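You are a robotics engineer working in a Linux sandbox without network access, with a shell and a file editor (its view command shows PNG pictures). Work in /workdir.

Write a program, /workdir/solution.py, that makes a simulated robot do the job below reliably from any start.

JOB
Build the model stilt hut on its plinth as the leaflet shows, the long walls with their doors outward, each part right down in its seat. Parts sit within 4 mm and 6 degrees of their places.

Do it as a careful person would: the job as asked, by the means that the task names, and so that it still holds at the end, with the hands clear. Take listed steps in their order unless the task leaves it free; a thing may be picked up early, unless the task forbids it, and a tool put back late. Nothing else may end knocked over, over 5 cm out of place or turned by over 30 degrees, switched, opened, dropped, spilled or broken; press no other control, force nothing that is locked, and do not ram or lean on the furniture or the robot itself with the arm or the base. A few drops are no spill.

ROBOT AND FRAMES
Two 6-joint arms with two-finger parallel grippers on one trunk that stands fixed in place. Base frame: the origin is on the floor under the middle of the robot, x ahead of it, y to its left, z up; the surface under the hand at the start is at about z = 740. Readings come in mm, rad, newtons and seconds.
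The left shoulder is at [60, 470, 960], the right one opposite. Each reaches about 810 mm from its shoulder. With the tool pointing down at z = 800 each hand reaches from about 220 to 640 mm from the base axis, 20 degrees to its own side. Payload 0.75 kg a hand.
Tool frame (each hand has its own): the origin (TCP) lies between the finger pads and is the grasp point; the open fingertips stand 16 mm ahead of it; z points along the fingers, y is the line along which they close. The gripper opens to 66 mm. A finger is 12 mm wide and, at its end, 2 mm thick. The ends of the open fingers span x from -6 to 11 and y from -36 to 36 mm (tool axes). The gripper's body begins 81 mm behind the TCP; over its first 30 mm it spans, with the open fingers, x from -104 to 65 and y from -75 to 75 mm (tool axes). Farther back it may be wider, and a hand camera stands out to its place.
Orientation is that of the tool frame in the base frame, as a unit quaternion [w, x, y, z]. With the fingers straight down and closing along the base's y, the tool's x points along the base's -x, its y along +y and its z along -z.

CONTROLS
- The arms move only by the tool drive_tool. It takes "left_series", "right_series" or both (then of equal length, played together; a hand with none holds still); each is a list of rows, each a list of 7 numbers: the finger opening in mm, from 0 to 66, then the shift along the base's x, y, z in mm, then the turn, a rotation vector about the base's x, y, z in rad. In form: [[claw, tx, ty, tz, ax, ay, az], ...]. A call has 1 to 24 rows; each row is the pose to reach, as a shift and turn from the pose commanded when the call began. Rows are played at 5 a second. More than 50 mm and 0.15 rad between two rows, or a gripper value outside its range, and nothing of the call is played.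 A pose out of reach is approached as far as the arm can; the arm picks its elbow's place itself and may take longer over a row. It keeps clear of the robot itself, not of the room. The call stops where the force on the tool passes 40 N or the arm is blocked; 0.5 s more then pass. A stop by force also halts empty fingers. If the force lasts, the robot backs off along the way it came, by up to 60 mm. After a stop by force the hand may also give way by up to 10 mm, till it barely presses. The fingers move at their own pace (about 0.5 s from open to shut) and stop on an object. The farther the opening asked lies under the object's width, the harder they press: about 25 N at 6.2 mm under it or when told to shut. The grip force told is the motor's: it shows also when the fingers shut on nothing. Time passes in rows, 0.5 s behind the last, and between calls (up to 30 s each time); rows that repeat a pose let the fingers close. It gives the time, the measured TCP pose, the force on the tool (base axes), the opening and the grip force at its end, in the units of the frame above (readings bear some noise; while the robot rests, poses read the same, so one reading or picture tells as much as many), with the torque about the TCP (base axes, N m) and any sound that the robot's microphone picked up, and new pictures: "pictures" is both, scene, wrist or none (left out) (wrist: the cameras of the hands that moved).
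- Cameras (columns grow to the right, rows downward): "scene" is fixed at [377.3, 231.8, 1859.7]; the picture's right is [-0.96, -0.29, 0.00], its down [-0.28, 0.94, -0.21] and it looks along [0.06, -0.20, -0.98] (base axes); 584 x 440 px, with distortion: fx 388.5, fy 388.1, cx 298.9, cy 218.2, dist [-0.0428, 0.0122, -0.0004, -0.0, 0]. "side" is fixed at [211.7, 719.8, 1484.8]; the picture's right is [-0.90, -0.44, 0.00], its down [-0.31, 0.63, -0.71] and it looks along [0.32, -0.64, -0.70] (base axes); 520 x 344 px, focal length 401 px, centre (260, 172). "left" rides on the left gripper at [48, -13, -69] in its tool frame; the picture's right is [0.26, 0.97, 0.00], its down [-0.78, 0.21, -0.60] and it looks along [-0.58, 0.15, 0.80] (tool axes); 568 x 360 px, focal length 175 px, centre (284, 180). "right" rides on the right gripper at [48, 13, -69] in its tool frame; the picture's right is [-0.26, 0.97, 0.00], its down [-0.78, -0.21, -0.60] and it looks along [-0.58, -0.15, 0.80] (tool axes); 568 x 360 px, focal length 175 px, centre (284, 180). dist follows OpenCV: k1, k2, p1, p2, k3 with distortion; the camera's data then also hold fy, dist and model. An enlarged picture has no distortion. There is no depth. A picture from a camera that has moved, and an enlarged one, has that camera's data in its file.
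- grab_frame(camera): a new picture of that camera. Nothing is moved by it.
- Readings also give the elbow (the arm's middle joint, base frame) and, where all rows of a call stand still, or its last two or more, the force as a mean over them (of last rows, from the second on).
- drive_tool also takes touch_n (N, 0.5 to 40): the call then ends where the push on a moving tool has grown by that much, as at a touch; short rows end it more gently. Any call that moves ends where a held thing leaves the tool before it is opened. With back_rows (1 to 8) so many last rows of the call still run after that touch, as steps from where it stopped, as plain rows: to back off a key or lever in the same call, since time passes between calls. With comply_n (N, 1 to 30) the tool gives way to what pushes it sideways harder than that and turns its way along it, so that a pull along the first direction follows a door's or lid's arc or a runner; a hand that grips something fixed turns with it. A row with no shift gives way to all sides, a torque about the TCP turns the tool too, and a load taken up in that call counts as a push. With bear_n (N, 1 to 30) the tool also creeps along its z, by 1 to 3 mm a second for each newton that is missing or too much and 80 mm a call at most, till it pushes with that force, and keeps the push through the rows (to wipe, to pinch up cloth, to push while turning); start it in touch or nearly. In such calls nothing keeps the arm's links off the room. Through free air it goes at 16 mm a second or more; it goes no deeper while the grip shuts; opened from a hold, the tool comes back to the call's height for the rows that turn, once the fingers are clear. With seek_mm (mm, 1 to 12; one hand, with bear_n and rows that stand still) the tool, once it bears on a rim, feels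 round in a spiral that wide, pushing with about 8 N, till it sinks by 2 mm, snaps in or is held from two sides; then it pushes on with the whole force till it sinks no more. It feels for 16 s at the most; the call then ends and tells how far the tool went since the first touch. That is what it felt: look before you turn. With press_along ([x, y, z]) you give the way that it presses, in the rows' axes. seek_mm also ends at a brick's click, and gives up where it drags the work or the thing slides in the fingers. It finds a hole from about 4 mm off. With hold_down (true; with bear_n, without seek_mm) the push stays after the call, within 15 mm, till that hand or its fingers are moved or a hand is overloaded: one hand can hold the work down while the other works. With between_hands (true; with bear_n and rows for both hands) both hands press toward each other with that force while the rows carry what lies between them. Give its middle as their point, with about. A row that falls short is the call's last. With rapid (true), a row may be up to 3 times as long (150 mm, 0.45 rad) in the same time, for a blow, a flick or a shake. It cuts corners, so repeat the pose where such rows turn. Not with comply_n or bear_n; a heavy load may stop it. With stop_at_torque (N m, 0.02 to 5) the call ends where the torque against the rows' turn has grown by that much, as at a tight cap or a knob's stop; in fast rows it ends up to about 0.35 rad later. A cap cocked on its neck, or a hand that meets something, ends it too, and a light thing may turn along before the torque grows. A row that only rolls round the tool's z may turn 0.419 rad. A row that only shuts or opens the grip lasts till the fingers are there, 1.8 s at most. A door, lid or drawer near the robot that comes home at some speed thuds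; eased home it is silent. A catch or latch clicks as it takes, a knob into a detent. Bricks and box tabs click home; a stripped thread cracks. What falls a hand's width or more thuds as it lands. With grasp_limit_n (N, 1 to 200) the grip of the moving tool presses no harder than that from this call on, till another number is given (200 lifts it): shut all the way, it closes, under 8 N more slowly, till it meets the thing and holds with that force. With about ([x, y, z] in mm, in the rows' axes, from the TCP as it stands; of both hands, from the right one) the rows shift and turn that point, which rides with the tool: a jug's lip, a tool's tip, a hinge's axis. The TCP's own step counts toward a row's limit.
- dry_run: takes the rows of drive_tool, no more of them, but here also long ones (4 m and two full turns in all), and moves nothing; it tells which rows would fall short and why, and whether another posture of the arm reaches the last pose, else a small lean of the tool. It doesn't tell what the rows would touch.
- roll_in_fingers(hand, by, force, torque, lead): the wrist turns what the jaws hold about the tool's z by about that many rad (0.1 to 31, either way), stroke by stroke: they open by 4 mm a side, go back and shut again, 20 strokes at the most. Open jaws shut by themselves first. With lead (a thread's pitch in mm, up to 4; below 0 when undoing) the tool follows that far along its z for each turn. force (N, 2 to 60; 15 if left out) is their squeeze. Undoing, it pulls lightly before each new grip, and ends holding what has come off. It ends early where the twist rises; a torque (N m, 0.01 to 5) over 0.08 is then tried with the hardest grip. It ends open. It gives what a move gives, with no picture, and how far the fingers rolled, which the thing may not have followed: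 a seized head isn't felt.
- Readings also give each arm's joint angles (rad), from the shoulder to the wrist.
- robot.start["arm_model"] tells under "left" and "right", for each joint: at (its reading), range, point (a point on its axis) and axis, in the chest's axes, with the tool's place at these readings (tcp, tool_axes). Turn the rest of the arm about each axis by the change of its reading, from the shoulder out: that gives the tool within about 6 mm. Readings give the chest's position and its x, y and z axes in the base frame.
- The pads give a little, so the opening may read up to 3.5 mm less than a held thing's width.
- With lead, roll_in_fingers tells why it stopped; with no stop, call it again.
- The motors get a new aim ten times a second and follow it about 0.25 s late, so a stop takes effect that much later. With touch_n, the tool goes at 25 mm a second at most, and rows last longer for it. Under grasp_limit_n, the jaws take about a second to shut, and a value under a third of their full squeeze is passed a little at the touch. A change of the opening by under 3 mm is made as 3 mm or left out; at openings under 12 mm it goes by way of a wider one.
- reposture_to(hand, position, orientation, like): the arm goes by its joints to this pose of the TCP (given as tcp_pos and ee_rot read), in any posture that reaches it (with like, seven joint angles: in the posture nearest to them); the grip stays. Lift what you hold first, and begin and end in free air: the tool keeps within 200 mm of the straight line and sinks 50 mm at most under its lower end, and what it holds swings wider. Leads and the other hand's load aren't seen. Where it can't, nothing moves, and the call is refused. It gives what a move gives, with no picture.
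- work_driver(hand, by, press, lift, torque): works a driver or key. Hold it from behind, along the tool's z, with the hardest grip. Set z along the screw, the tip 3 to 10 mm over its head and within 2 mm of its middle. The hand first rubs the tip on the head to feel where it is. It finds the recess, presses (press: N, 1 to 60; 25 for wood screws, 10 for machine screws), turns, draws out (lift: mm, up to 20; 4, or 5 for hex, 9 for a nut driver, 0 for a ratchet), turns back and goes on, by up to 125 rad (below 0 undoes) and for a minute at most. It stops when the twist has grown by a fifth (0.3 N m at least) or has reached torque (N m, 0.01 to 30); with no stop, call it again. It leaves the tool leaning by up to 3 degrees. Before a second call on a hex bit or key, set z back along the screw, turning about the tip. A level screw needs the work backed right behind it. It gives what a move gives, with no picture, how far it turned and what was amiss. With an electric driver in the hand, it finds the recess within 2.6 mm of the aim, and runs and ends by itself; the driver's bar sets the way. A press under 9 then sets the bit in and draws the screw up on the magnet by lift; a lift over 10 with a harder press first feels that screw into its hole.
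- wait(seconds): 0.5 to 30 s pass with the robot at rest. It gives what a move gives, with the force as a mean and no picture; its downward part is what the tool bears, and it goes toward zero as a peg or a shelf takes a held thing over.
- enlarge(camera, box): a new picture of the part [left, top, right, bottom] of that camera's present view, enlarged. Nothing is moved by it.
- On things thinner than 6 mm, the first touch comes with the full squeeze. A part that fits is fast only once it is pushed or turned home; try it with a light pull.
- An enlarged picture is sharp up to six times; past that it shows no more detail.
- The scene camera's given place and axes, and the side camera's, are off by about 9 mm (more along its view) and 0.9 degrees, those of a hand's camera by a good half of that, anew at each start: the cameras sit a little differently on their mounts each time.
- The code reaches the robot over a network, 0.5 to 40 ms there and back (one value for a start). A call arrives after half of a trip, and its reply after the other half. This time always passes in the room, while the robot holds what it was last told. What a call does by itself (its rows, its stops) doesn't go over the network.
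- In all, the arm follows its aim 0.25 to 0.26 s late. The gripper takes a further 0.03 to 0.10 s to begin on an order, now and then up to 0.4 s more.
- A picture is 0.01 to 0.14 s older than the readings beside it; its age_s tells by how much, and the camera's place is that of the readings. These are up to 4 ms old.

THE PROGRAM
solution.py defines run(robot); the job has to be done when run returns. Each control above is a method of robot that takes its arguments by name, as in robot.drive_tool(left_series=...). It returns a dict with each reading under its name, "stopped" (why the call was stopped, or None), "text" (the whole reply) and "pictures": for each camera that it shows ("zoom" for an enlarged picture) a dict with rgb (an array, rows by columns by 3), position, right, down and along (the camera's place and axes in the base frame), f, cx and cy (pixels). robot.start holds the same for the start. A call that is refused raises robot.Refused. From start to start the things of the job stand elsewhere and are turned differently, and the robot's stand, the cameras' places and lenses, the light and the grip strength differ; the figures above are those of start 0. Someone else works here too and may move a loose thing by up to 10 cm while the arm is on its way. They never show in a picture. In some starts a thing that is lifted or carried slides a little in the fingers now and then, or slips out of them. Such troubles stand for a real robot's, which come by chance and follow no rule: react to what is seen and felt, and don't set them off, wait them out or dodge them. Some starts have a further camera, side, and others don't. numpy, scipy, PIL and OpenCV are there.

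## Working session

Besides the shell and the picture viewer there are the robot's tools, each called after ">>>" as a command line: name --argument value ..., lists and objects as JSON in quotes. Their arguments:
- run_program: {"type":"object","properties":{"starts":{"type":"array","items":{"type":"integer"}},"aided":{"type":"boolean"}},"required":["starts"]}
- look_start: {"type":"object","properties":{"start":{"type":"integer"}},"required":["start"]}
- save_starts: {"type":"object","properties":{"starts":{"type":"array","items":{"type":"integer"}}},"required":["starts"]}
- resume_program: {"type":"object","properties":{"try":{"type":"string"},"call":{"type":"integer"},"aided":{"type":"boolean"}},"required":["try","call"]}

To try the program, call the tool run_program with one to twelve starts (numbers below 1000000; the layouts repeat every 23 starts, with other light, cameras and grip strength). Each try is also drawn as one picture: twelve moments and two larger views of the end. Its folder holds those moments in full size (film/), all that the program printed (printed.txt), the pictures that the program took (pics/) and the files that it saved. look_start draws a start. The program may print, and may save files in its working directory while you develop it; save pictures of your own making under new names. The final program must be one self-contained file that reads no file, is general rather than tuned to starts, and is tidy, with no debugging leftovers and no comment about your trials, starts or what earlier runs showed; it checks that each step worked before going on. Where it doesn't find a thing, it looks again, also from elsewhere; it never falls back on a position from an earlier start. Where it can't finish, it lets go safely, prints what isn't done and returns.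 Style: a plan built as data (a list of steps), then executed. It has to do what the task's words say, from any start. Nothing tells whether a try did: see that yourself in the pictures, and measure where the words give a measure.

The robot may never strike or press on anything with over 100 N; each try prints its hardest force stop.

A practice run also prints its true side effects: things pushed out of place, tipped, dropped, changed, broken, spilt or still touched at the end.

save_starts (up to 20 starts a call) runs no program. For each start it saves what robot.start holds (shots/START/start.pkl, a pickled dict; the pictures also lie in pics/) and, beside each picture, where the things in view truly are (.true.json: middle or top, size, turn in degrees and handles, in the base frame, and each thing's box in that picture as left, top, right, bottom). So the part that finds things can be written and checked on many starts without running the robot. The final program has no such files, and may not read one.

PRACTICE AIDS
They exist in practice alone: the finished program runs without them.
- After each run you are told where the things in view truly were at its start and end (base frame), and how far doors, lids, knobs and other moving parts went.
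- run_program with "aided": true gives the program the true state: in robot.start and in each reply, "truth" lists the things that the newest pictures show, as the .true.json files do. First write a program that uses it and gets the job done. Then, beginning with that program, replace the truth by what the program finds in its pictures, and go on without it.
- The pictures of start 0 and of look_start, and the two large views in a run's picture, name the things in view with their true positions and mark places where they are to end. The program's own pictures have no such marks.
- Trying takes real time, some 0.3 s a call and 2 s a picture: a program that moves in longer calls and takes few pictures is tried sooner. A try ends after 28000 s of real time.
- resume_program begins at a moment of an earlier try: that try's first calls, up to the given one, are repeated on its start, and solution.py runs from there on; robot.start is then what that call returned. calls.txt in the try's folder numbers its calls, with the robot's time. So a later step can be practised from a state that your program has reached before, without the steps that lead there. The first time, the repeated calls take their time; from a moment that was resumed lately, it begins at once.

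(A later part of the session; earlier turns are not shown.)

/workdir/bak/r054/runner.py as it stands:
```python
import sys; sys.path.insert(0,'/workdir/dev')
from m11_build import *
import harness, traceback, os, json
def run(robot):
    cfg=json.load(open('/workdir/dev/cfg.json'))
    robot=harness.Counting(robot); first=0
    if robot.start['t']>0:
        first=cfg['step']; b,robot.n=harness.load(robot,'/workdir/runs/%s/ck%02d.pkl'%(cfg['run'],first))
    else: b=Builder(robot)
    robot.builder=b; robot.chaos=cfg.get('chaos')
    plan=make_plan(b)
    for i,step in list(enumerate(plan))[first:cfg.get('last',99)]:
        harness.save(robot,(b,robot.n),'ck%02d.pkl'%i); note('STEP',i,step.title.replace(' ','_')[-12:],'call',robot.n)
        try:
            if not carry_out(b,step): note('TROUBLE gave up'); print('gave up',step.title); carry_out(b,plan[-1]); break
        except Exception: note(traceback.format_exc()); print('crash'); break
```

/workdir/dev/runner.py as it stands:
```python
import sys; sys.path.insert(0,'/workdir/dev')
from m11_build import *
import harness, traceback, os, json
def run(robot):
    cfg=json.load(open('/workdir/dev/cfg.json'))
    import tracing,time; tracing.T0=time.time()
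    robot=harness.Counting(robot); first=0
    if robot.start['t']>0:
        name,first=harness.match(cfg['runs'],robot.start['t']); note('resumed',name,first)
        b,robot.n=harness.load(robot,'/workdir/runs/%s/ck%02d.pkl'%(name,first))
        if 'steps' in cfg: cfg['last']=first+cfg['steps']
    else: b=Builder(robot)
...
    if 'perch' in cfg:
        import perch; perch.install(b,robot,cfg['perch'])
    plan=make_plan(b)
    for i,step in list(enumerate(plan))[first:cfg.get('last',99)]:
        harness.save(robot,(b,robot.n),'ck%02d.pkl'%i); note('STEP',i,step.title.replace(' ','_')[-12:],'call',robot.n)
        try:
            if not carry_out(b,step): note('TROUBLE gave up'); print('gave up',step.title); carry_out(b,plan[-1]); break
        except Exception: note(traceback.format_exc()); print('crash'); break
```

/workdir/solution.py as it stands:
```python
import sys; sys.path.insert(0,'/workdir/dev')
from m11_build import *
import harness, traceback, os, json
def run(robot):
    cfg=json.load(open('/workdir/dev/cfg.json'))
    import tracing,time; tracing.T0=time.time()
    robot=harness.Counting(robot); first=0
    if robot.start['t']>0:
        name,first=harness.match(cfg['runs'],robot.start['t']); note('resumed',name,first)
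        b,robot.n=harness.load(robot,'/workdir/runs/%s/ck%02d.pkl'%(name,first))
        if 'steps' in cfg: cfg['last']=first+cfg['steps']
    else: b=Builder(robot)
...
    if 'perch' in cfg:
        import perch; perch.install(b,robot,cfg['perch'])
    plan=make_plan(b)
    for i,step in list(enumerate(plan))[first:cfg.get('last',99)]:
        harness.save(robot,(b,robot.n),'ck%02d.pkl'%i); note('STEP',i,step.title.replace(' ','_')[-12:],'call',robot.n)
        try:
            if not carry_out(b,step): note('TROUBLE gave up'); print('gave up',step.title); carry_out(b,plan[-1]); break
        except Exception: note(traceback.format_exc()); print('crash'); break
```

```bash
cd /workdir; for r in runs/078* runs/079*; do echo $r; grep "^==\|TROUBLE\|seated\|view\|hover\|peck\|rests" $r/log.txt | cut -c1-120 | tail -22; done
```

```text
runs/078_start197
== left roof half right cost 4.37 tilt 51.0 at [-4.96  0.   50.88]   t 917.7
  hover 1.98 10.42
  hover 1.15 3.1
  hover 0.43 -0.58
  hover 0.86 3.98
  hover 1.48 1.41
  view [-13.65  14.63  25.  ] 4
  hover 0.93 3.5
  hover 0.68 -0.25
  hover 0.43 -2.23
  hover 1.21 1.64
  hover 0.33 -0.01
  peck [0. 0.] [ 0.41 -0.32  4.65] 4.67
  rests 0.59 seen [[-0.5, -0.9, 0.4], [0.1, -0.9, 0.5]] least 0.0 lift 0.0
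  seated 0.85 [-0.38 -0.48  0.2  -0.07 -0.45  0.64]
runs/079_start170
  hover 0.07 -1.78
  hover 1.43 -2.31
  view [0. 0. 0.] 15
  hover 0.62 0.49
  hover 1.44 1.13
  rests 0.7
== left roof half left cost 3.0 tilt 51.0 at [ 7.48  0.   47.23]   t 1052.2
  hover 1.56 5.01
  hover 0.74 1.8
  hover 0.74 0.99
  hover 0.36 3.31
  hover 0.98 0.35
  view [-24.  24.   0.] 6
  hover 1.7 2.55
  hover 0.55 -0.96
  hover 3.02 -2.64
  hover 1.68 -0.32
  hover 0.87 0.25
  hover 1.04 1.9
  peck [0. 0.] [ 0.12 -1.19  3.27] 3.03
  rests 0.19 seen [[-0.8, -0.8, -0.1], [-1.0, -0.8, -0.6]] least 0.0 lift 0.0
  seated 0.79 [-1.27 -0.04 -1.07  0.86  0.98 -1.79]
```

```bash
cd /workdir; echo '{"cap":6000}' > dev/cfg.json; cp dev/runner.py solution.py; mkdir -p bak/r080; cp dev/m*.py bak/r080/
```

```text
(no output)
```

>>> run_program --starts '[210,212,214,216,217,218,221,222,223,224,225,227]'

```text
start 210: the program ran to its end; ended at 1151 s after 1060 calls; force stops 0; side effects: none; picture: runs/080_start210/film.png
truly, at the start (base frame, mm): hut plinth middle [469.0, -38.0, 755.0], turned -88.0 degrees; dark stilt middle [329.0, 251.0, 782.0], turned -89.0 degrees; dark stilt middle [330.0, 205.0, 782.0], turned -89.0 degrees; dark stilt middle [331.0, 159.0, 782.0], turned -89.0 degrees; dark stilt middle [332.0, 113.0, 782.0], turned -89.0 degrees; dark beam middle [469.0, 227.0, 754.0], turned 90.0 degrees; deck board middle [630.0, 312.0, 747.0], turned 18.0 degrees; long wall middle [295.0, -250.0, 768.0], turned -68.0 degrees; white end wall middle [514.0, -228.0, 764.0], turned -112.0 degrees; roof half middle [287.0, -75.0, 762.0], turned -20.0 degrees; white railing middle [419.0, -314.0, 756.0], turned -66.0 degrees; dark beam middle [272.0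, 209.0, 754.0], turned -174.0 degrees; deck board middle [420.0, 366.0, 747.0], turned 84.0 degrees; long wall middle [396.0, -230.0, 768.0], turned -16.0 degrees; white end wall middle [581.0, -276.0, 764.0], turned -105.0 degrees; roof half middle [438.0, -412.0, 762.0], turned -51.0 degrees
truly, at the end (base frame, mm): hut plinth middle [469.0, -39.0, 755.0], turned -88.0 degrees; dark stilt middle [453.0, 8.0, 784.0], turned -13.0 degrees; dark stilt middle [456.0, -76.0, 784.0], turned 167.0 degrees; dark stilt middle [537.0, 12.0, 784.0], turned -165.0 degrees; dark stilt middle [540.0, -73.0, 784.0], turned -119.0 degrees; dark beam middle [499.0, -74.0, 826.0], turned 92.0 degrees; deck board middle [468.0, -33.0, 833.0], turned -87.0 degrees; long wall middle [471.0, -33.0, 862.0], turned -87.0 degrees; white end wall middle [499.0, -74.0, 858.0], turned -88.0 degrees; roof half middle [496.0, -3.0, 906.0], turned -87.0 degrees; white railing middle [501.0, -110.0, 850.0], turned 93.0 degrees; dark beam middle [495.0, 10.0, 826.0], turned 92.0 degrees; deck board middle [526.0, -30.0, 833.0], turned 93.0 degrees; long wall middle [524.0, -31.0, 862.0], turned 92.0 degrees; white end wall middle [495.0, 10.0, 858.0], turned -89.0 degrees; roof half middle [499.0, -60.0, 906.0], turned 92.0 degrees

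start 212: the program ran to its end; ended at 1397 s after 1269 calls; force stops 0; side effects: none; picture: runs/080_start212/film.png
truly, at the start (base frame, mm): hut plinth middle [531.0, 44.0, 755.0], turned -93.0 degrees; dark stilt middle [347.0, 324.0, 782.0], turned -96.0 degrees; dark stilt middle [342.0, 278.0, 782.0], turned -96.0 degrees; dark stilt middle [338.0, 233.0, 782.0], turned -96.0 degrees; dark stilt middle [333.0, 187.0, 782.0], turned -96.0 degrees; dark beam middle [522.0, 235.0, 754.0], turned -51.0 degrees; deck board middle [623.0, 494.0, 747.0], turned 69.0 degrees; long wall middle [344.0, -233.0, 768.0], turned -95.0 degrees; white end wall middle [507.0, -139.0, 764.0], turned -71.0 degrees; roof half middle [338.0, -74.0, 762.0], turned 102.0 degrees; white railing middle [643.0, -389.0, 756.0], turned -43.0 degrees; dark beam middle [355.0, 42.0, 754.0], turned -45.0 degrees; deck board middle [489.0, 436.0, 747.0], turned -94.0 degrees; long wall middle [451.0, -160.0, 768.0], turned -84.0 degrees; white end wall middle [400.0, -224.0, 764.0], turned 84.0 degrees; roof half middle [677.0, -249.0, 762.0], turned -86.0 degrees
truly, at the end (base frame, mm): hut plinth middle [532.0, 44.0, 755.0], turned -93.0 degrees; dark stilt middle [599.0, 3.0, 784.0], turned -19.0 degrees; dark stilt middle [515.0, 7.0, 784.0], turned -15.0 degrees; dark stilt middle [520.0, 91.0, 784.0], turned 162.0 degrees; dark stilt middle [604.0, 87.0, 784.0], turned -155.0 degrees; dark beam middle [562.0, 89.0, 826.0], turned -93.0 degrees; deck board middle [531.0, 48.0, 833.0], turned -93.0 degrees; long wall middle [586.0, 46.0, 862.0], turned 87.0 degrees; white end wall middle [557.0, 5.0, 858.0], turned -92.0 degrees; roof half middle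 [561.0, 76.0, 906.0], turned 87.0 degrees; white railing middle [564.0, 126.0, 850.0], turned -92.0 degrees; dark beam middle [557.0, 5.0, 826.0], turned -93.0 degrees; deck board middle [588.0, 45.0, 833.0], turned 87.0 degrees; long wall middle [533.0, 48.0, 862.0], turned -93.0 degrees; white end wall middle [562.0, 89.0, 858.0], turned 87.0 degrees; roof half middle [558.0, 19.0, 906.0], turned 87.0 degrees
seat part 6 (beam): the beam isn't where it was

start 214: the program ran to its end; ended at 1233 s after 1145 calls; force stops 0; side effects: none; picture: runs/080_start214/film.png
truly, at the start (base frame, mm): hut plinth middle [492.0, 90.0, 755.0], turned -88.0 degrees; dark stilt middle [339.0, 299.0, 782.0], turned -91.0 degrees; dark stilt middle [338.0, 253.0, 782.0], turned -91.0 degrees; dark stilt middle [337.0, 207.0, 782.0], turned -91.0 degrees; dark stilt middle [336.0, 161.0, 782.0], turned -91.0 degrees; dark beam middle [435.0, 254.0, 754.0], turned -90.0 degrees; deck board middle [613.0, 409.0, 747.0], turned -161.0 degrees; long wall middle [321.0, -176.0, 768.0], turned 96.0 degrees; white end wall middle [452.0, -69.0, 764.0], turned -107.0 degrees; roof half middle [540.0, -148.0, 762.0], turned -83.0 degrees; white railing middle [346.0, -4.0, 756.0], turned 0.0 degrees; dark beam middle [454.0, 306.0, 754.0], turned -103.0 degrees; deck board middle [369.0, 484.0, 747.0], turned 88.0 degrees; long wall middle [277.0, -24.0, 768.0], turned -81.0 degrees; white end wall middle [427.0, -120.0, 764.0], turned -103.0 degrees; roof half middle [559.0, -257.0, 762.0], turned -162.0 degrees
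truly, at the end (base frame, mm): hut plinth middle [492.0, 90.0, 755.0], turned -88.0 degrees; dark stilt middle [476.0, 136.0, 784.0], turned 34.0 degrees; dark stilt middle [479.0, 52.0, 784.0], turned 148.0 degrees; dark stilt middle [560.0, 139.0, 784.0], turned -177.0 degrees; dark stilt middle [563.0, 55.0, 784.0], turned -180.0 degrees; dark beam middle [521.0, 54.0, 826.0], turned 92.0 degrees; deck board middle [491.0, 95.0, 833.0], turned 92.0 degrees; long wall middle [546.0, 97.0, 862.0], turned 92.0 degrees; white end wall middle [520.0, 54.0, 858.0], turned -88.0 degrees; roof half middle [519.0, 124.0, 906.0], turned -88.0 degrees; white railing middle [522.0, 17.0, 850.0], turned 92.0 degrees; dark beam middle [518.0, 138.0, 826.0], turned 92.0 degrees; deck board middle [548.0, 96.0, 833.0], turned 92.0 degrees; long wall middle [492.0, 95.0, 862.0], turned -88.0 degrees; white end wall middle [518.0, 138.0, 858.0], turned 92.0 degrees; roof half middle [520.0, 67.0, 906.0], turned -88.0 degrees
seat part 16 (roof): the roof has slipped out of the fingers

start 216: the program ran to its end; ended at 1430 s after 1324 calls; force stops 0; side effects: none; picture: runs/080_start216/film.png
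truly, at the start (base frame, mm): hut plinth middle [578.0, -20.0, 755.0], turned -90.0 degrees; dark stilt middle [398.0, 255.0, 782.0], turned -97.0 degrees; dark stilt middle [393.0, 210.0, 782.0], turned -97.0 degrees; dark stilt middle [387.0, 164.0, 782.0], turned -97.0 degrees; dark stilt middle [381.0, 118.0, 782.0], turned -97.0 degrees; dark beam middle [402.0, -38.0, 754.0], turned -152.0 degrees; deck board middle [698.0, 241.0, 747.0], turned -168.0 degrees; long wall middle [404.0, -246.0, 768.0], turned -74.0 degrees; white end wall middle [673.0, -226.0, 764.0], turned -42.0 degrees; roof half middle [558.0, -402.0, 762.0], turned -144.0 degrees; white railing middle [455.0, -320.0, 756.0], turned -3.0 degrees; dark beam middle [523.0, 293.0, 754.0], turned 155.0 degrees; deck board middle [671.0, 400.0, 747.0], turned -35.0 degrees; long wall middle [507.0, -237.0, 768.0], turned -109.0 degrees; white end wall middle [576.0, -269.0, 764.0], turned -144.0 degrees; roof half middle [673.0, -363.0, 762.0], turned -5.0 degrees
truly, at the end (base frame, mm): hut plinth middle [540.0, -22.0, 755.0], turned -83.0 degrees; dark stilt middle [604.0, 33.0, 784.0], turned -27.0 degrees; dark stilt middle [530.0, -60.0, 784.0], turned -39.0 degrees; dark stilt middle [521.0, 23.0, 784.0], turned -167.0 degrees; dark stilt middle [614.0, -51.0, 784.0], turned -83.0 degrees; dark beam middle [572.0, -56.0, 826.0], turned -84.0 degrees; deck board middle [539.0, -17.0, 833.0], turned 96.0 degrees; long wall middle [541.0, -17.0, 862.0], turned -84.0 degrees; white end wall middle [563.0, 28.0, 858.0], turned -83.0 degrees; roof half middle [571.0, -42.0, 906.0], turned -83.0 degrees; white railing middle [558.0, 64.0, 850.0], turned -83.0 degrees; dark beam middle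 [563.0, 28.0, 826.0], turned -84.0 degrees; deck board middle [596.0, -11.0, 833.0], turned -84.0 degrees; long wall middle [595.0, -11.0, 862.0], turned 96.0 degrees; white end wall middle [573.0, -56.0, 858.0], turned -84.0 degrees; roof half middle [565.0, 14.0, 906.0], turned 97.0 degrees

start 217: the program ran to its end; ended at 1430 s after 1291 calls; force stops 0; side effects: none; picture: runs/080_start217/film.png
truly, at the start (base frame, mm): hut plinth middle [546.0, -51.0, 755.0], turned -85.0 degrees; dark stilt middle [378.0, 205.0, 782.0], turned -88.0 degrees; dark stilt middle [380.0, 159.0, 782.0], turned -88.0 degrees; dark stilt middle [382.0, 113.0, 782.0], turned -88.0 degrees; dark stilt middle [383.0, 67.0, 782.0], turned -88.0 degrees; dark beam middle [607.0, 391.0, 754.0], turned 34.0 degrees; deck board middle [521.0, 198.0, 747.0], turned -12.0 degrees; long wall middle [330.0, -352.0, 768.0], turned 76.0 degrees; white end wall middle [462.0, -252.0, 764.0], turned 163.0 degrees; roof half middle [360.0, -84.0, 762.0], turned 102.0 degrees; white railing middle [462.0, -443.0, 756.0], turned -95.0 degrees; dark beam middle [350.0, -4.0, 754.0], turned -108.0 degrees; deck board middle [477.0, 397.0, 747.0], turned 91.0 degrees; long wall middle [386.0, -231.0, 768.0], turned -82.0 degrees; white end wall middle [566.0, -239.0, 764.0], turned -127.0 degrees; roof half middle [598.0, -337.0, 762.0], turned -131.0 degrees
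truly, at the end (base frame, mm): hut plinth middle [518.0, 21.0, 755.0], turned -92.0 degrees; dark stilt middle [589.0, 66.0, 784.0], turned -1.0 degrees; dark stilt middle [505.0, 68.0, 784.0], turned -2.0 degrees; dark stilt middle [503.0, -16.0, 784.0], turned -150.0 degrees; dark stilt middle [587.0, -18.0, 784.0], turned -151.0 degrees; dark beam middle [546.0, -17.0, 826.0], turned 89.0 degrees; deck board middle [518.0, 26.0, 833.0], turned -91.0 degrees; long wall middle [573.0, 25.0, 862.0], turned 88.0 degrees; white end wall middle [547.0, 67.0, 858.0], turned -92.0 degrees; roof half middle [545.0, -3.0, 906.0], turned 90.0 degrees; white railing middle [548.0, 104.0, 850.0], turned -91.0 degrees; dark beam middle [548.0, 67.0, 826.0], turned -91.0 degrees; deck board middle [575.0, 25.0, 833.0], turned 89.0 degrees; long wall middle [520.0, 26.0, 862.0], turned -92.0 degrees; white end wall middle [545.0, -17.0, 858.0], turned -91.0 degrees; roof half middle [547.0, 54.0, 906.0], turned -91.0 degrees
draw the plinth within reach: there is no room to take the plinth this way
lay awkward parts ready: the fingers don't hold the stairs

start 218: the program ran to its end; ended at 2278 s after 2046 calls; force stops 0; side effects: none; picture: runs/080_start218/film.png
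truly, at the start (base frame, mm): hut plinth middle [507.0, -76.0, 755.0], turned -90.0 degrees; dark stilt middle [415.0, 221.0, 782.0], turned -90.0 degrees; dark stilt middle [415.0, 175.0, 782.0], turned -90.0 degrees; dark stilt middle [415.0, 129.0, 782.0], turned -90.0 degrees; dark stilt middle [415.0, 83.0, 782.0], turned -90.0 degrees; dark beam middle [509.0, 114.0, 754.0], turned 60.0 degrees; deck board middle [582.0, 265.0, 747.0], turned -23.0 degrees; long wall middle [429.0, -309.0, 768.0], turned 86.0 degrees; white end wall middle [530.0, -239.0, 764.0], turned -95.0 degrees; roof half middle [744.0, -432.0, 762.0], turned -34.0 degrees; white railing middle [592.0, -551.0, 756.0], turned 105.0 degrees; dark beam middle [747.0, 289.0, 754.0], turned 37.0 degrees; deck board middle [496.0, 413.0, 747.0], turned 23.0 degrees; long wall middle [485.0, -323.0, 768.0], turned -102.0 degrees; white end wall middle [722.0, -337.0, 764.0], turned -19.0 degrees; roof half middle [623.0, -427.0, 762.0], turned 10.0 degrees
truly, at the end (base frame, mm): hut plinth middle [464.0, -65.0, 755.0], turned -86.0 degrees; dark stilt middle [447.0, -18.0, 784.0], turned 171.0 degrees; dark stilt middle [452.0, -103.0, 784.0], turned -165.0 degrees; dark stilt middle [530.0, -13.0, 784.0], turned -166.0 degrees; dark stilt middle [536.0, -97.0, 784.0], turned -145.0 degrees; dark beam middle [489.0, -16.0, 826.0], turned 93.0 degrees; deck board middle [463.0, -59.0, 833.0], turned 93.0 degrees; long wall middle [518.0, -56.0, 862.0], turned 94.0 degrees; white end wall middle [494.0, -99.0, 858.0], turned -86.0 degrees; roof half middle [490.0, -29.0, 906.0], turned 94.0 degrees; white railing middle [487.0, 21.0, 850.0], turned 93.0 degrees; dark beam middle [494.0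, -100.0, 826.0], turned -87.0 degrees; deck board middle [520.0, -56.0, 833.0], turned -87.0 degrees; long wall middle [465.0, -59.0, 862.0], turned -86.0 degrees; white end wall middle [488.0, -16.0, 858.0], turned 94.0 degrees; roof half middle [494.0, -86.0, 906.0], turned 94.0 degrees
seat part 8 (deck): the front deck board isn't right in its seat
seat part 8 (deck): the back deck board isn't right in its seat
seat part 8 (deck): the right beam isn't right in its seat
seat part 8 (deck): the left beam isn't right in its seat
seat part 8 (deck): the fingers don't hold the beam
seat part 8 (deck): the beam has slipped out of the fingers
seat part 8 (deck): the fingers don't get down to the deck
seat part 19 (flag): the flagpole isn't right in its seat
seat part 19 (flag): the flagpole isn't right in its seat

start 221: the program ran to its end; ended at 1128 s after 1042 calls; force stops 0; side effects: none; picture: runs/080_start221/film.png
truly, at the start (base frame, mm): hut plinth middle [477.0, -70.0, 755.0], turned -90.0 degrees; dark stilt middle [323.0, 202.0, 782.0], turned -95.0 degrees; dark stilt middle [319.0, 156.0, 782.0], turned -95.0 degrees; dark stilt middle [315.0, 110.0, 782.0], turned -95.0 degrees; dark stilt middle [311.0, 64.0, 782.0], turned -95.0 degrees; dark beam middle [461.0, 115.0, 754.0], turned 83.0 degrees; deck board middle [668.0, 231.0, 747.0], turned -2.0 degrees; long wall middle [339.0, -317.0, 768.0], turned 90.0 degrees; white end wall middle [396.0, -207.0, 764.0], turned -98.0 degrees; roof half middle [557.0, -243.0, 762.0], turned -89.0 degrees; white railing middle [675.0, -449.0, 756.0], turned 32.0 degrees; dark beam middle [300.0, -117.0, 754.0], turned -89.0 degrees; deck board middle [426.0, 374.0, 747.0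], turned -130.0 degrees; long wall middle [291.0, -252.0, 768.0], turned -101.0 degrees; white end wall middle [404.0, -239.0, 764.0], turned -91.0 degrees; roof half middle [664.0, -327.0, 762.0], turned 90.0 degrees
truly, at the end (base frame, mm): hut plinth middle [478.0, -70.0, 755.0], turned -90.0 degrees; dark stilt middle [547.0, -23.0, 784.0], turned -14.0 degrees; dark stilt middle [463.0, -23.0, 784.0], turned 0.0 degrees; dark stilt middle [547.0, -107.0, 784.0], turned -136.0 degrees; dark stilt middle [463.0, -107.0, 784.0], turned -3.0 degrees; dark beam middle [506.0, -23.0, 826.0], turned 90.0 degrees; deck board middle [477.0, -65.0, 833.0], turned -90.0 degrees; long wall middle [479.0, -64.0, 862.0], turned -90.0 degrees; white end wall middle [506.0, -107.0, 858.0], turned -90.0 degrees; roof half middle [505.0, -93.0, 906.0], turned -91.0 degrees; white railing middle [507.0, 14.0, 850.0], turned 89.0 degrees; dark beam middle [505.0, -107.0, 826.0], turned 90.0 degrees; deck board middle [534.0, -65.0, 833.0], turned -90.0 degrees; long wall middle [533.0, -65.0, 862.0], turned 90.0 degrees; white end wall middle [506.0, -22.0, 858.0], turned -90.0 degrees; roof half middle [506.0, -36.0, 906.0], turned 89.0 degrees

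start 222: the program ran to its end; ended at 1221 s after 1085 calls; force stops 0; side effects: none; picture: runs/080_start222/film.png
truly, at the start (base frame, mm): hut plinth middle [485.0, -102.0, 755.0], turned -92.0 degrees; dark stilt middle [310.0, 170.0, 782.0], turned -96.0 degrees; dark stilt middle [305.0, 124.0, 782.0], turned -96.0 degrees; dark stilt middle [300.0, 78.0, 782.0], turned -96.0 degrees; dark stilt middle [295.0, 33.0, 782.0], turned -96.0 degrees; dark beam middle [450.0, 64.0, 754.0], turned -88.0 degrees; deck board middle [501.0, 150.0, 747.0], turned 6.0 degrees; long wall middle [327.0, -279.0, 768.0], turned 103.0 degrees; white end wall middle [473.0, -327.0, 764.0], turned 176.0 degrees; roof half middle [405.0, -617.0, 762.0], turned -28.0 degrees; white railing middle [463.0, -426.0, 756.0], turned -90.0 degrees; dark beam middle [280.0, -89.0, 754.0], turned 5.0 degrees; deck board middle [445.0, 301.0, 747.0], turned 141.0 degrees; long wall middle [413.0, -335.0, 768.0], turned -75.0 degrees; white end wall middle [422.0, -495.0, 764.0], turned 46.0 degrees; roof half middle [624.0, -428.0, 762.0], turned 96.0 degrees
truly, at the end (base frame, mm): hut plinth middle [425.0, -83.0, 755.0], turned -97.0 degrees; dark stilt middle [416.0, -34.0, 784.0], turned -6.0 degrees; dark stilt middle [406.0, -118.0, 784.0], turned 173.0 degrees; dark stilt middle [489.0, -128.0, 784.0], turned -128.0 degrees; dark stilt middle [500.0, -45.0, 784.0], turned -174.0 degrees; dark beam middle [458.0, -39.0, 826.0], turned -98.0 degrees; deck board middle [481.0, -85.0, 833.0], turned -97.0 degrees; long wall middle [426.0, -78.0, 862.0], turned -97.0 degrees; white end wall middle [458.0, -39.0, 858.0], turned 82.0 degrees; roof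 half middle [457.0, -53.0, 906.0], turned -97.0 degrees; white railing middle [443.0, -160.0, 850.0], turned -98.0 degrees; dark beam middle [448.0, -123.0, 826.0], turned -98.0 degrees; deck board middle [425.0, -78.0, 833.0], turned -97.0 degrees; long wall middle [479.0, -84.0, 862.0], turned 83.0 degrees; white end wall middle [447.0, -123.0, 858.0], turned -98.0 degrees; roof half middle [450.0, -109.0, 906.0], turned -97.0 degrees
draw the plinth within reach: the plinth isn't where it was

start 223: the program ran to its end; ended at 1080 s after 987 calls; force stops 0; side effects: none; picture: runs/080_start223/film.png
truly, at the start (base frame, mm): hut plinth middle [419.0, 25.0, 755.0], turned -167.0 degrees; dark stilt middle [315.0, 321.0, 782.0], turned -90.0 degrees; dark stilt middle [315.0, 275.0, 782.0], turned -90.0 degrees; dark stilt middle [315.0, 229.0, 782.0], turned -90.0 degrees; dark stilt middle [315.0, 183.0, 782.0], turned -90.0 degrees; dark beam middle [419.0, 223.0, 754.0], turned 90.0 degrees; deck board middle [461.0, 328.0, 747.0], turned -11.0 degrees; long wall middle [292.0, -187.0, 768.0], turned -82.0 degrees; white end wall middle [422.0, -146.0, 764.0], turned -78.0 degrees; roof half middle [551.0, -188.0, 762.0], turned 126.0 degrees; white railing middle [475.0, -428.0, 756.0], turned -179.0 degrees; dark beam middle [665.0, 325.0, 754.0], turned -166.0 degrees; deck board middle [481.0, 461.0, 747.0], turned -34.0 degrees; long wall middle [370.0, -179.0, 768.0], turned 95.0 degrees; white end wall middle [383.0, -303.0, 764.0], turned -124.0 degrees; roof half middle [557.0, -308.0, 762.0], turned 69.0 degrees
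truly, at the end (base frame, mm): hut plinth middle [419.0, 25.0, 755.0], turned -167.0 degrees; dark stilt middle [380.0, 31.0, 784.0], turned 118.0 degrees; dark stilt middle [398.0, -51.0, 784.0], turned 149.0 degrees; dark stilt middle [462.0, 50.0, 784.0], turned 161.0 degrees; dark stilt middle [480.0, -32.0, 784.0], turned 178.0 degrees; dark beam middle [471.0, 9.0, 826.0], turned -167.0 degrees; deck board middle [424.0, 28.0, 833.0], turned -167.0 degrees; long wall middle [424.0, 26.0, 862.0], turned -167.0 degrees; white end wall middle [390.0, -9.0, 858.0], turned 13.0 degrees; roof half middle [402.0, -7.0, 906.0], turned -167.0 degrees; white railing middle [353.0, -18.0, 850.0], turned -167.0 degrees; dark beam middle [389.0, -9.0, 826.0], turned -167.0 degrees; deck board middle [437.0, -28.0, 833.0], turned 13.0 degrees; long wall middle [436.0, -26.0, 862.0], turned 13.0 degrees; white end wall middle [471.0, 9.0, 858.0], turned 13.0 degrees; roof half middle [458.0, 6.0, 906.0], turned -167.0 degrees

start 224: the program ran to its end; ended at 1182 s after 1093 calls; force stops 0; side effects: none; picture: runs/080_start224/film.png
truly, at the start (base frame, mm): hut plinth middle [477.0, 76.0, 755.0], turned 175.0 degrees; dark stilt middle [321.0, 310.0, 782.0], turned -91.0 degrees; dark stilt middle [320.0, 264.0, 782.0], turned -91.0 degrees; dark stilt middle [319.0, 218.0, 782.0], turned -91.0 degrees; dark stilt middle [319.0, 172.0, 782.0], turned -91.0 degrees; dark beam middle [437.0, 333.0, 754.0], turned -89.0 degrees; deck board middle [508.0, 429.0, 747.0], turned -4.0 degrees; long wall middle [305.0, -127.0, 768.0], turned -76.0 degrees; white end wall middle [424.0, -95.0, 764.0], turned -41.0 degrees; roof half middle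 [290.0, 7.0, 762.0], turned -75.0 degrees; white railing middle [451.0, -388.0, 756.0], turned -169.0 degrees; dark beam middle [269.0, 261.0, 754.0], turned 2.0 degrees; deck board middle [425.0, 559.0, 747.0], turned 40.0 degrees; long wall middle [363.0, -145.0, 768.0], turned 81.0 degrees; white end wall middle [519.0, -135.0, 764.0], turned 80.0 degrees; roof half middle [551.0, -246.0, 762.0], turned -10.0 degrees
truly, at the end (base frame, mm): hut plinth middle [477.0, 76.0, 755.0], turned 175.0 degrees; dark stilt middle [435.0, 10.0, 784.0], turned -4.0 degrees; dark stilt middle [442.0, 94.0, 784.0], turned 45.0 degrees; dark stilt middle [519.0, 3.0, 784.0], turned 175.0 degrees; dark stilt middle [525.0, 87.0, 784.0], turned 179.0 degrees; dark beam middle [522.0, 45.0, 826.0], turned 175.0 degrees; deck board middle [478.0, 19.0, 833.0], turned 175.0 degrees; long wall middle [478.0, 21.0, 862.0], turned -4.0 degrees; white end wall middle [439.0, 51.0, 858.0], turned -5.0 degrees; roof half middle [453.0, 50.0, 906.0], turned -5.0 degrees; white railing middle [402.0, 54.0, 850.0], turned -5.0 degrees; dark beam middle [439.0, 51.0, 826.0], turned 175.0 degrees; deck board middle [483.0, 76.0, 833.0], turned 175.0 degrees; long wall middle [483.0, 74.0, 862.0], turned 176.0 degrees; white end wall middle [522.0, 45.0, 858.0], turned 175.0 degrees; roof half middle [509.0, 46.0, 906.0], turned -5.0 degrees

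start 225: the program ran to its end; ended at 1215 s after 1141 calls; force stops 0; side effects: none; picture: runs/080_start225/film.png
truly, at the start (base frame, mm): hut plinth middle [458.0, 73.0, 755.0], turned -90.0 degrees; dark stilt middle [290.0, 380.0, 782.0], turned -93.0 degrees; dark stilt middle [287.0, 334.0, 782.0], turned -93.0 degrees; dark stilt middle [285.0, 288.0, 782.0], turned -93.0 degrees; dark stilt middle [282.0, 242.0, 782.0], turned -93.0 degrees; dark beam middle [410.0, 253.0, 754.0], turned -125.0 degrees; deck board middle [464.0, 371.0, 747.0], turned 1.0 degrees; long wall middle [318.0, -60.0, 768.0], turned -81.0 degrees; white end wall middle [431.0, -85.0, 764.0], turned 109.0 degrees; roof half middle [542.0, -124.0, 762.0], turned -91.0 degrees; white railing middle [474.0, -240.0, 756.0], turned -102.0 degrees; dark beam middle [299.0, 522.0, 754.0], turned -23.0 degrees; deck board middle [564.0, 494.0, 747.0], turned 167.0 degrees; long wall middle [369.0, -115.0, 768.0], turned -91.0 degrees; white end wall middle [448.0, -179.0, 764.0], turned 178.0 degrees; roof half middle [616.0, -228.0, 762.0], turned 129.0 degrees
truly, at the end (base frame, mm): hut plinth middle [459.0, 73.0, 755.0], turned -90.0 degrees; dark stilt middle [444.0, 120.0, 784.0], turned 13.0 degrees; dark stilt middle [445.0, 35.0, 784.0], turned 124.0 degrees; dark stilt middle [528.0, 120.0, 784.0], turned 163.0 degrees; dark stilt middle [529.0, 36.0, 784.0], turned 166.0 degrees; dark beam middle [486.0, 119.0, 826.0], turned -90.0 degrees; deck board middle [516.0, 78.0, 833.0], turned 90.0 degrees; long wall middle [513.0, 78.0, 862.0], turned 90.0 degrees; white end wall middle [487.0, 119.0, 858.0], turned -89.0 degrees; roof half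 middle [487.0, 49.0, 906.0], turned -89.0 degrees; white railing middle [487.0, -2.0, 850.0], turned -90.0 degrees; dark beam middle [487.0, 35.0, 826.0], turned 90.0 degrees; deck board middle [458.0, 77.0, 833.0], turned 90.0 degrees; long wall middle [460.0, 77.0, 862.0], turned -89.0 degrees; white end wall middle [487.0, 35.0, 858.0], turned 91.0 degrees; roof half middle [486.0, 106.0, 906.0], turned 91.0 degrees

start 227: the program ran to its end; ended at 1152 s after 1052 calls; force stops 0; side effects: none; picture: runs/080_start227/film.png
truly, at the start (base frame, mm): hut plinth middle [484.0, 24.0, 755.0], turned -89.0 degrees; dark stilt middle [292.0, 340.0, 782.0], turned -93.0 degrees; dark stilt middle [290.0, 294.0, 782.0], turned -93.0 degrees; dark stilt middle [288.0, 248.0, 782.0], turned -93.0 degrees; dark stilt middle [285.0, 202.0, 782.0], turned -93.0 degrees; dark beam middle [399.0, 328.0, 754.0], turned 130.0 degrees; deck board middle [633.0, 306.0, 747.0], turned 177.0 degrees; long wall middle [301.0, -237.0, 768.0], turned -81.0 degrees; white end wall middle [520.0, -171.0, 764.0], turned -89.0 degrees; roof half middle [546.0, -384.0, 762.0], turned 123.0 degrees; white railing middle [456.0, -278.0, 756.0], turned 123.0 degrees; dark beam middle [314.0, 38.0, 754.0], turned -9.0 degrees; deck board middle [490.0, 453.0, 747.0], turned -12.0 degrees; long wall middle [357.0, -184.0, 768.0], turned 78.0 degrees; white end wall middle [359.0, -271.0, 764.0], turned 109.0 degrees; roof half middle [416.0, -435.0, 762.0], turned -94.0 degrees
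truly, at the end (base frame, mm): hut plinth middle [484.0, 24.0, 755.0], turned -89.0 degrees; dark stilt middle [469.0, 71.0, 784.0], turned 35.0 degrees; dark stilt middle [471.0, -13.0, 784.0], turned 169.0 degrees; dark stilt middle [553.0, 73.0, 784.0], turned 168.0 degrees; dark stilt middle [555.0, -11.0, 784.0], turned 34.0 degrees; dark beam middle [511.0, 72.0, 826.0], turned 92.0 degrees; deck board middle [483.0, 29.0, 833.0], turned 92.0 degrees; long wall middle [485.0, 30.0, 862.0], turned -88.0 degrees; white end wall middle [510.0, 72.0, 858.0], turned 92.0 degrees; roof half middle [513.0, 2.0, 906.0], turned 91.0 degrees; white railing middle [510.0, 109.0, 850.0], turned -88.0 degrees; dark beam middle [513.0, -12.0, 826.0], turned -88.0 degrees; deck board middle [541.0, 31.0, 833.0], turned 92.0 degrees; long wall middle [539.0, 31.0, 862.0], turned 92.0 degrees; white end wall middle [513.0, -12.0, 858.0], turned -88.0 degrees; roof half middle [512.0, 59.0, 906.0], turned -88.0 degrees
```

```bash
cd /workdir; for r in $(ls -d runs/080*); do echo $r $(grep -c "^== " $r/log.txt) $(tail -1 $r/calls.txt | cut -c1-20); grep "TROUBLE\|^! call\|RIGHT\|RAKE\|Traceback" $r/log.txt | cut -c1-130 | head -10; done
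```

```text
runs/080_start210 28 1060 1150.6 s drive_
runs/080_start212 37 1269 1396.5 s drive_
TROUBLE the beam isn't where it was
runs/080_start214 31 1145 1233.2 s drive_
! call 867 drive_tool 'stopped in row 5 (right hand): the held thing left the tool; the commanded pose is now the measured one' | 
TROUBLE the roof has slipped out of the fingers
runs/080_start216 35 1324 1430.4 s drive_
runs/080_start217 37 1291 1429.5 s drive_
TROUBLE there is no room to take the plinth this way
TROUBLE the fingers don't hold the stairs
runs/080_start218 77 2046 2277.9 s drive_
TROUBLE the front deck board isn't right in its seat
! call 588 drive_tool None | left joints allow a turn about the tool's z of: [3.491, -2.443] / heard: thud, thud
TROUBLE the back deck board isn't right in its seat
TROUBLE the right beam isn't right in its seat
TROUBLE the left beam isn't right in its seat
TROUBLE the fingers don't hold the beam
! call 1009 drive_tool 'stopped in row 8 (left hand): the held thing left the tool; the commanded pose is now the measured one' | 
TROUBLE the beam has slipped out of the fingers
TROUBLE the fingers don't get down to the deck
TROUBLE the flagpole isn't right in its seat
runs/080_start221 29 1042 1127.9 s drive_
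runs/080_start222 30 1085 1221.2 s drive_
TROUBLE the plinth isn't where it was
runs/080_start223 28 987 1080.1 s drive_t
runs/080_start224 29 1093 1181.5 s drive_
runs/080_start225 33 1141 1215.5 s drive_
runs/080_start227 29 1052 1152.0 s drive_
```

```bash
cd /workdir; ls; ls dev; ls runs | tail -20; cat dev/cfg.json; wc -l dev/m*.py
```

```text
bak
dev
mont.py
pics
runs
shots
solution.py
start0
stats.py
v
__pycache__
br2.sh
brief.sh
build.py
cfg.json
collect.py
dbg.py
ed.py
end.py
geo.py
harness.py
head.txt
kin0.py
m10_choose.py
m11_build.py
m1_math.py
m2_solid.py
m3_kit.py
m4_vision.py
m5_find.py
m6_arm.py
m7_site.py
m8_plan.py
m9_hand.py
mon.sh
peek.py
perch.py
plot.py
replay.py
runner.py
t1.py
t10.py
t11.py
t12.py
t13.py
t14.py
t15.py
t16.py
t17.py
t18.py
t19.py
t2.py
t20.py
t21.py
t22.py
t23.py
t24.py
t25.py
t26.py
t27.py
t28.py
t29.py
t3.py
t30.py
t31.py
t32.py
t33.py
t34.py
t35.py
t36.py
t37.py
t38.py
t39.py
t4.py
t40.py
t41.py
t42.py
t43.py
t44.py
t45.py
t46.py
t47.py
t48.py
t5.py
t50.py
t51.py
t52.py
t53.py
t54.py
t55.py
t56.py
t6.py
t60.py
t61.py
t62.py
t63.py
t7.py
t8.py
t9.py
tracing.py
x1.py
x2.py
x3.py
zm.py
075_start197
075_start203
075_start205
075_start206
076_start197
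077_start170
078_start197
079_start170
080_start210
080_start212
080_start214
080_start216
080_start217
080_start218
080_start221
080_start222
080_start223
080_start224
080_start225
080_start227
{"cap":6000}
   362 dev/m10_choose.py
   446 dev/m11_build.py
   132 dev/m1_math.py
   116 dev/m2_solid.py
   220 dev/m3_kit.py
   289 dev/m4_vision.py
   265 dev/m5_find.py
   250 dev/m6_arm.py
   263 dev/m7_site.py
   221 dev/m8_plan.py
   431 dev/m9_hand.py
  2995 total
```

```bash
cd /workdir; cat dev/build.py; cat dev/head.txt; cat dev/runner.py
```

```text
"concatenates the modules into one self-contained file"
import re,glob,sys
parts=[]
for f in sorted(glob.glob('/workdir/dev/m[0-9]*_*.py'),key=lambda f:int(re.search(r'/m(\d+)_',f).group(1))):
    lines=[l for l in open(f).read().split('\n') if not re.match(r'from m\d+_\w+ import \*',l) and not l.rstrip().endswith('# dev')]
    parts.append('\n'.join(lines).strip('\n'))
head=open('/workdir/dev/head.txt').read()
open(sys.argv[1] if len(sys.argv)>1 else '/workdir/solution.py','w').write(head+'\n\n\n'.join(parts)+'\n')
"""Builds the model stilt hut on its plinth, in the order of the leaflet.

The kit's shapes are fitted to the pictures, which gives a map of the table, the true poses of the hands and the way
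a part sits in the fingers. The plan (make_plan) is a list of steps. Each step checks its own result and, after any
trouble, is begun again from a fresh look at the table.
"""
import sys; sys.path.insert(0,'/workdir/dev')
from m11_build import *
import harness, traceback, os, json
def run(robot):
    cfg=json.load(open('/workdir/dev/cfg.json'))
    import tracing,time; tracing.T0=time.time()
    robot=harness.Counting(robot); first=0
    if robot.start['t']>0:
        name,first=harness.match(cfg['runs'],robot.start['t']); note('resumed',name,first)
        b,robot.n=harness.load(robot,'/workdir/runs/%s/ck%02d.pkl'%(name,first))
        if 'steps' in cfg: cfg['last']=first+cfg['steps']
    else: b=Builder(robot)
    robot.builder=b; robot.chaos=cfg.get('chaos'); robot.cap=cfg.get('cap',9000)
    if 'perch' in cfg:
        import perch; perch.install(b,robot,cfg['perch'])
    plan=make_plan(b)
    for i,step in list(enumerate(plan))[first:cfg.get('last',99)]:
        harness.save(robot,(b,robot.n),'ck%02d.pkl'%i); note('STEP',i,step.title.replace(' ','_')[-12:],'call',robot.n)
        try:
            if not carry_out(b,step): note('TROUBLE gave up'); print('gave up',step.title); carry_out(b,plan[-1]); break
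        except Exception: note(traceback.format_exc()); print('crash'); break
```

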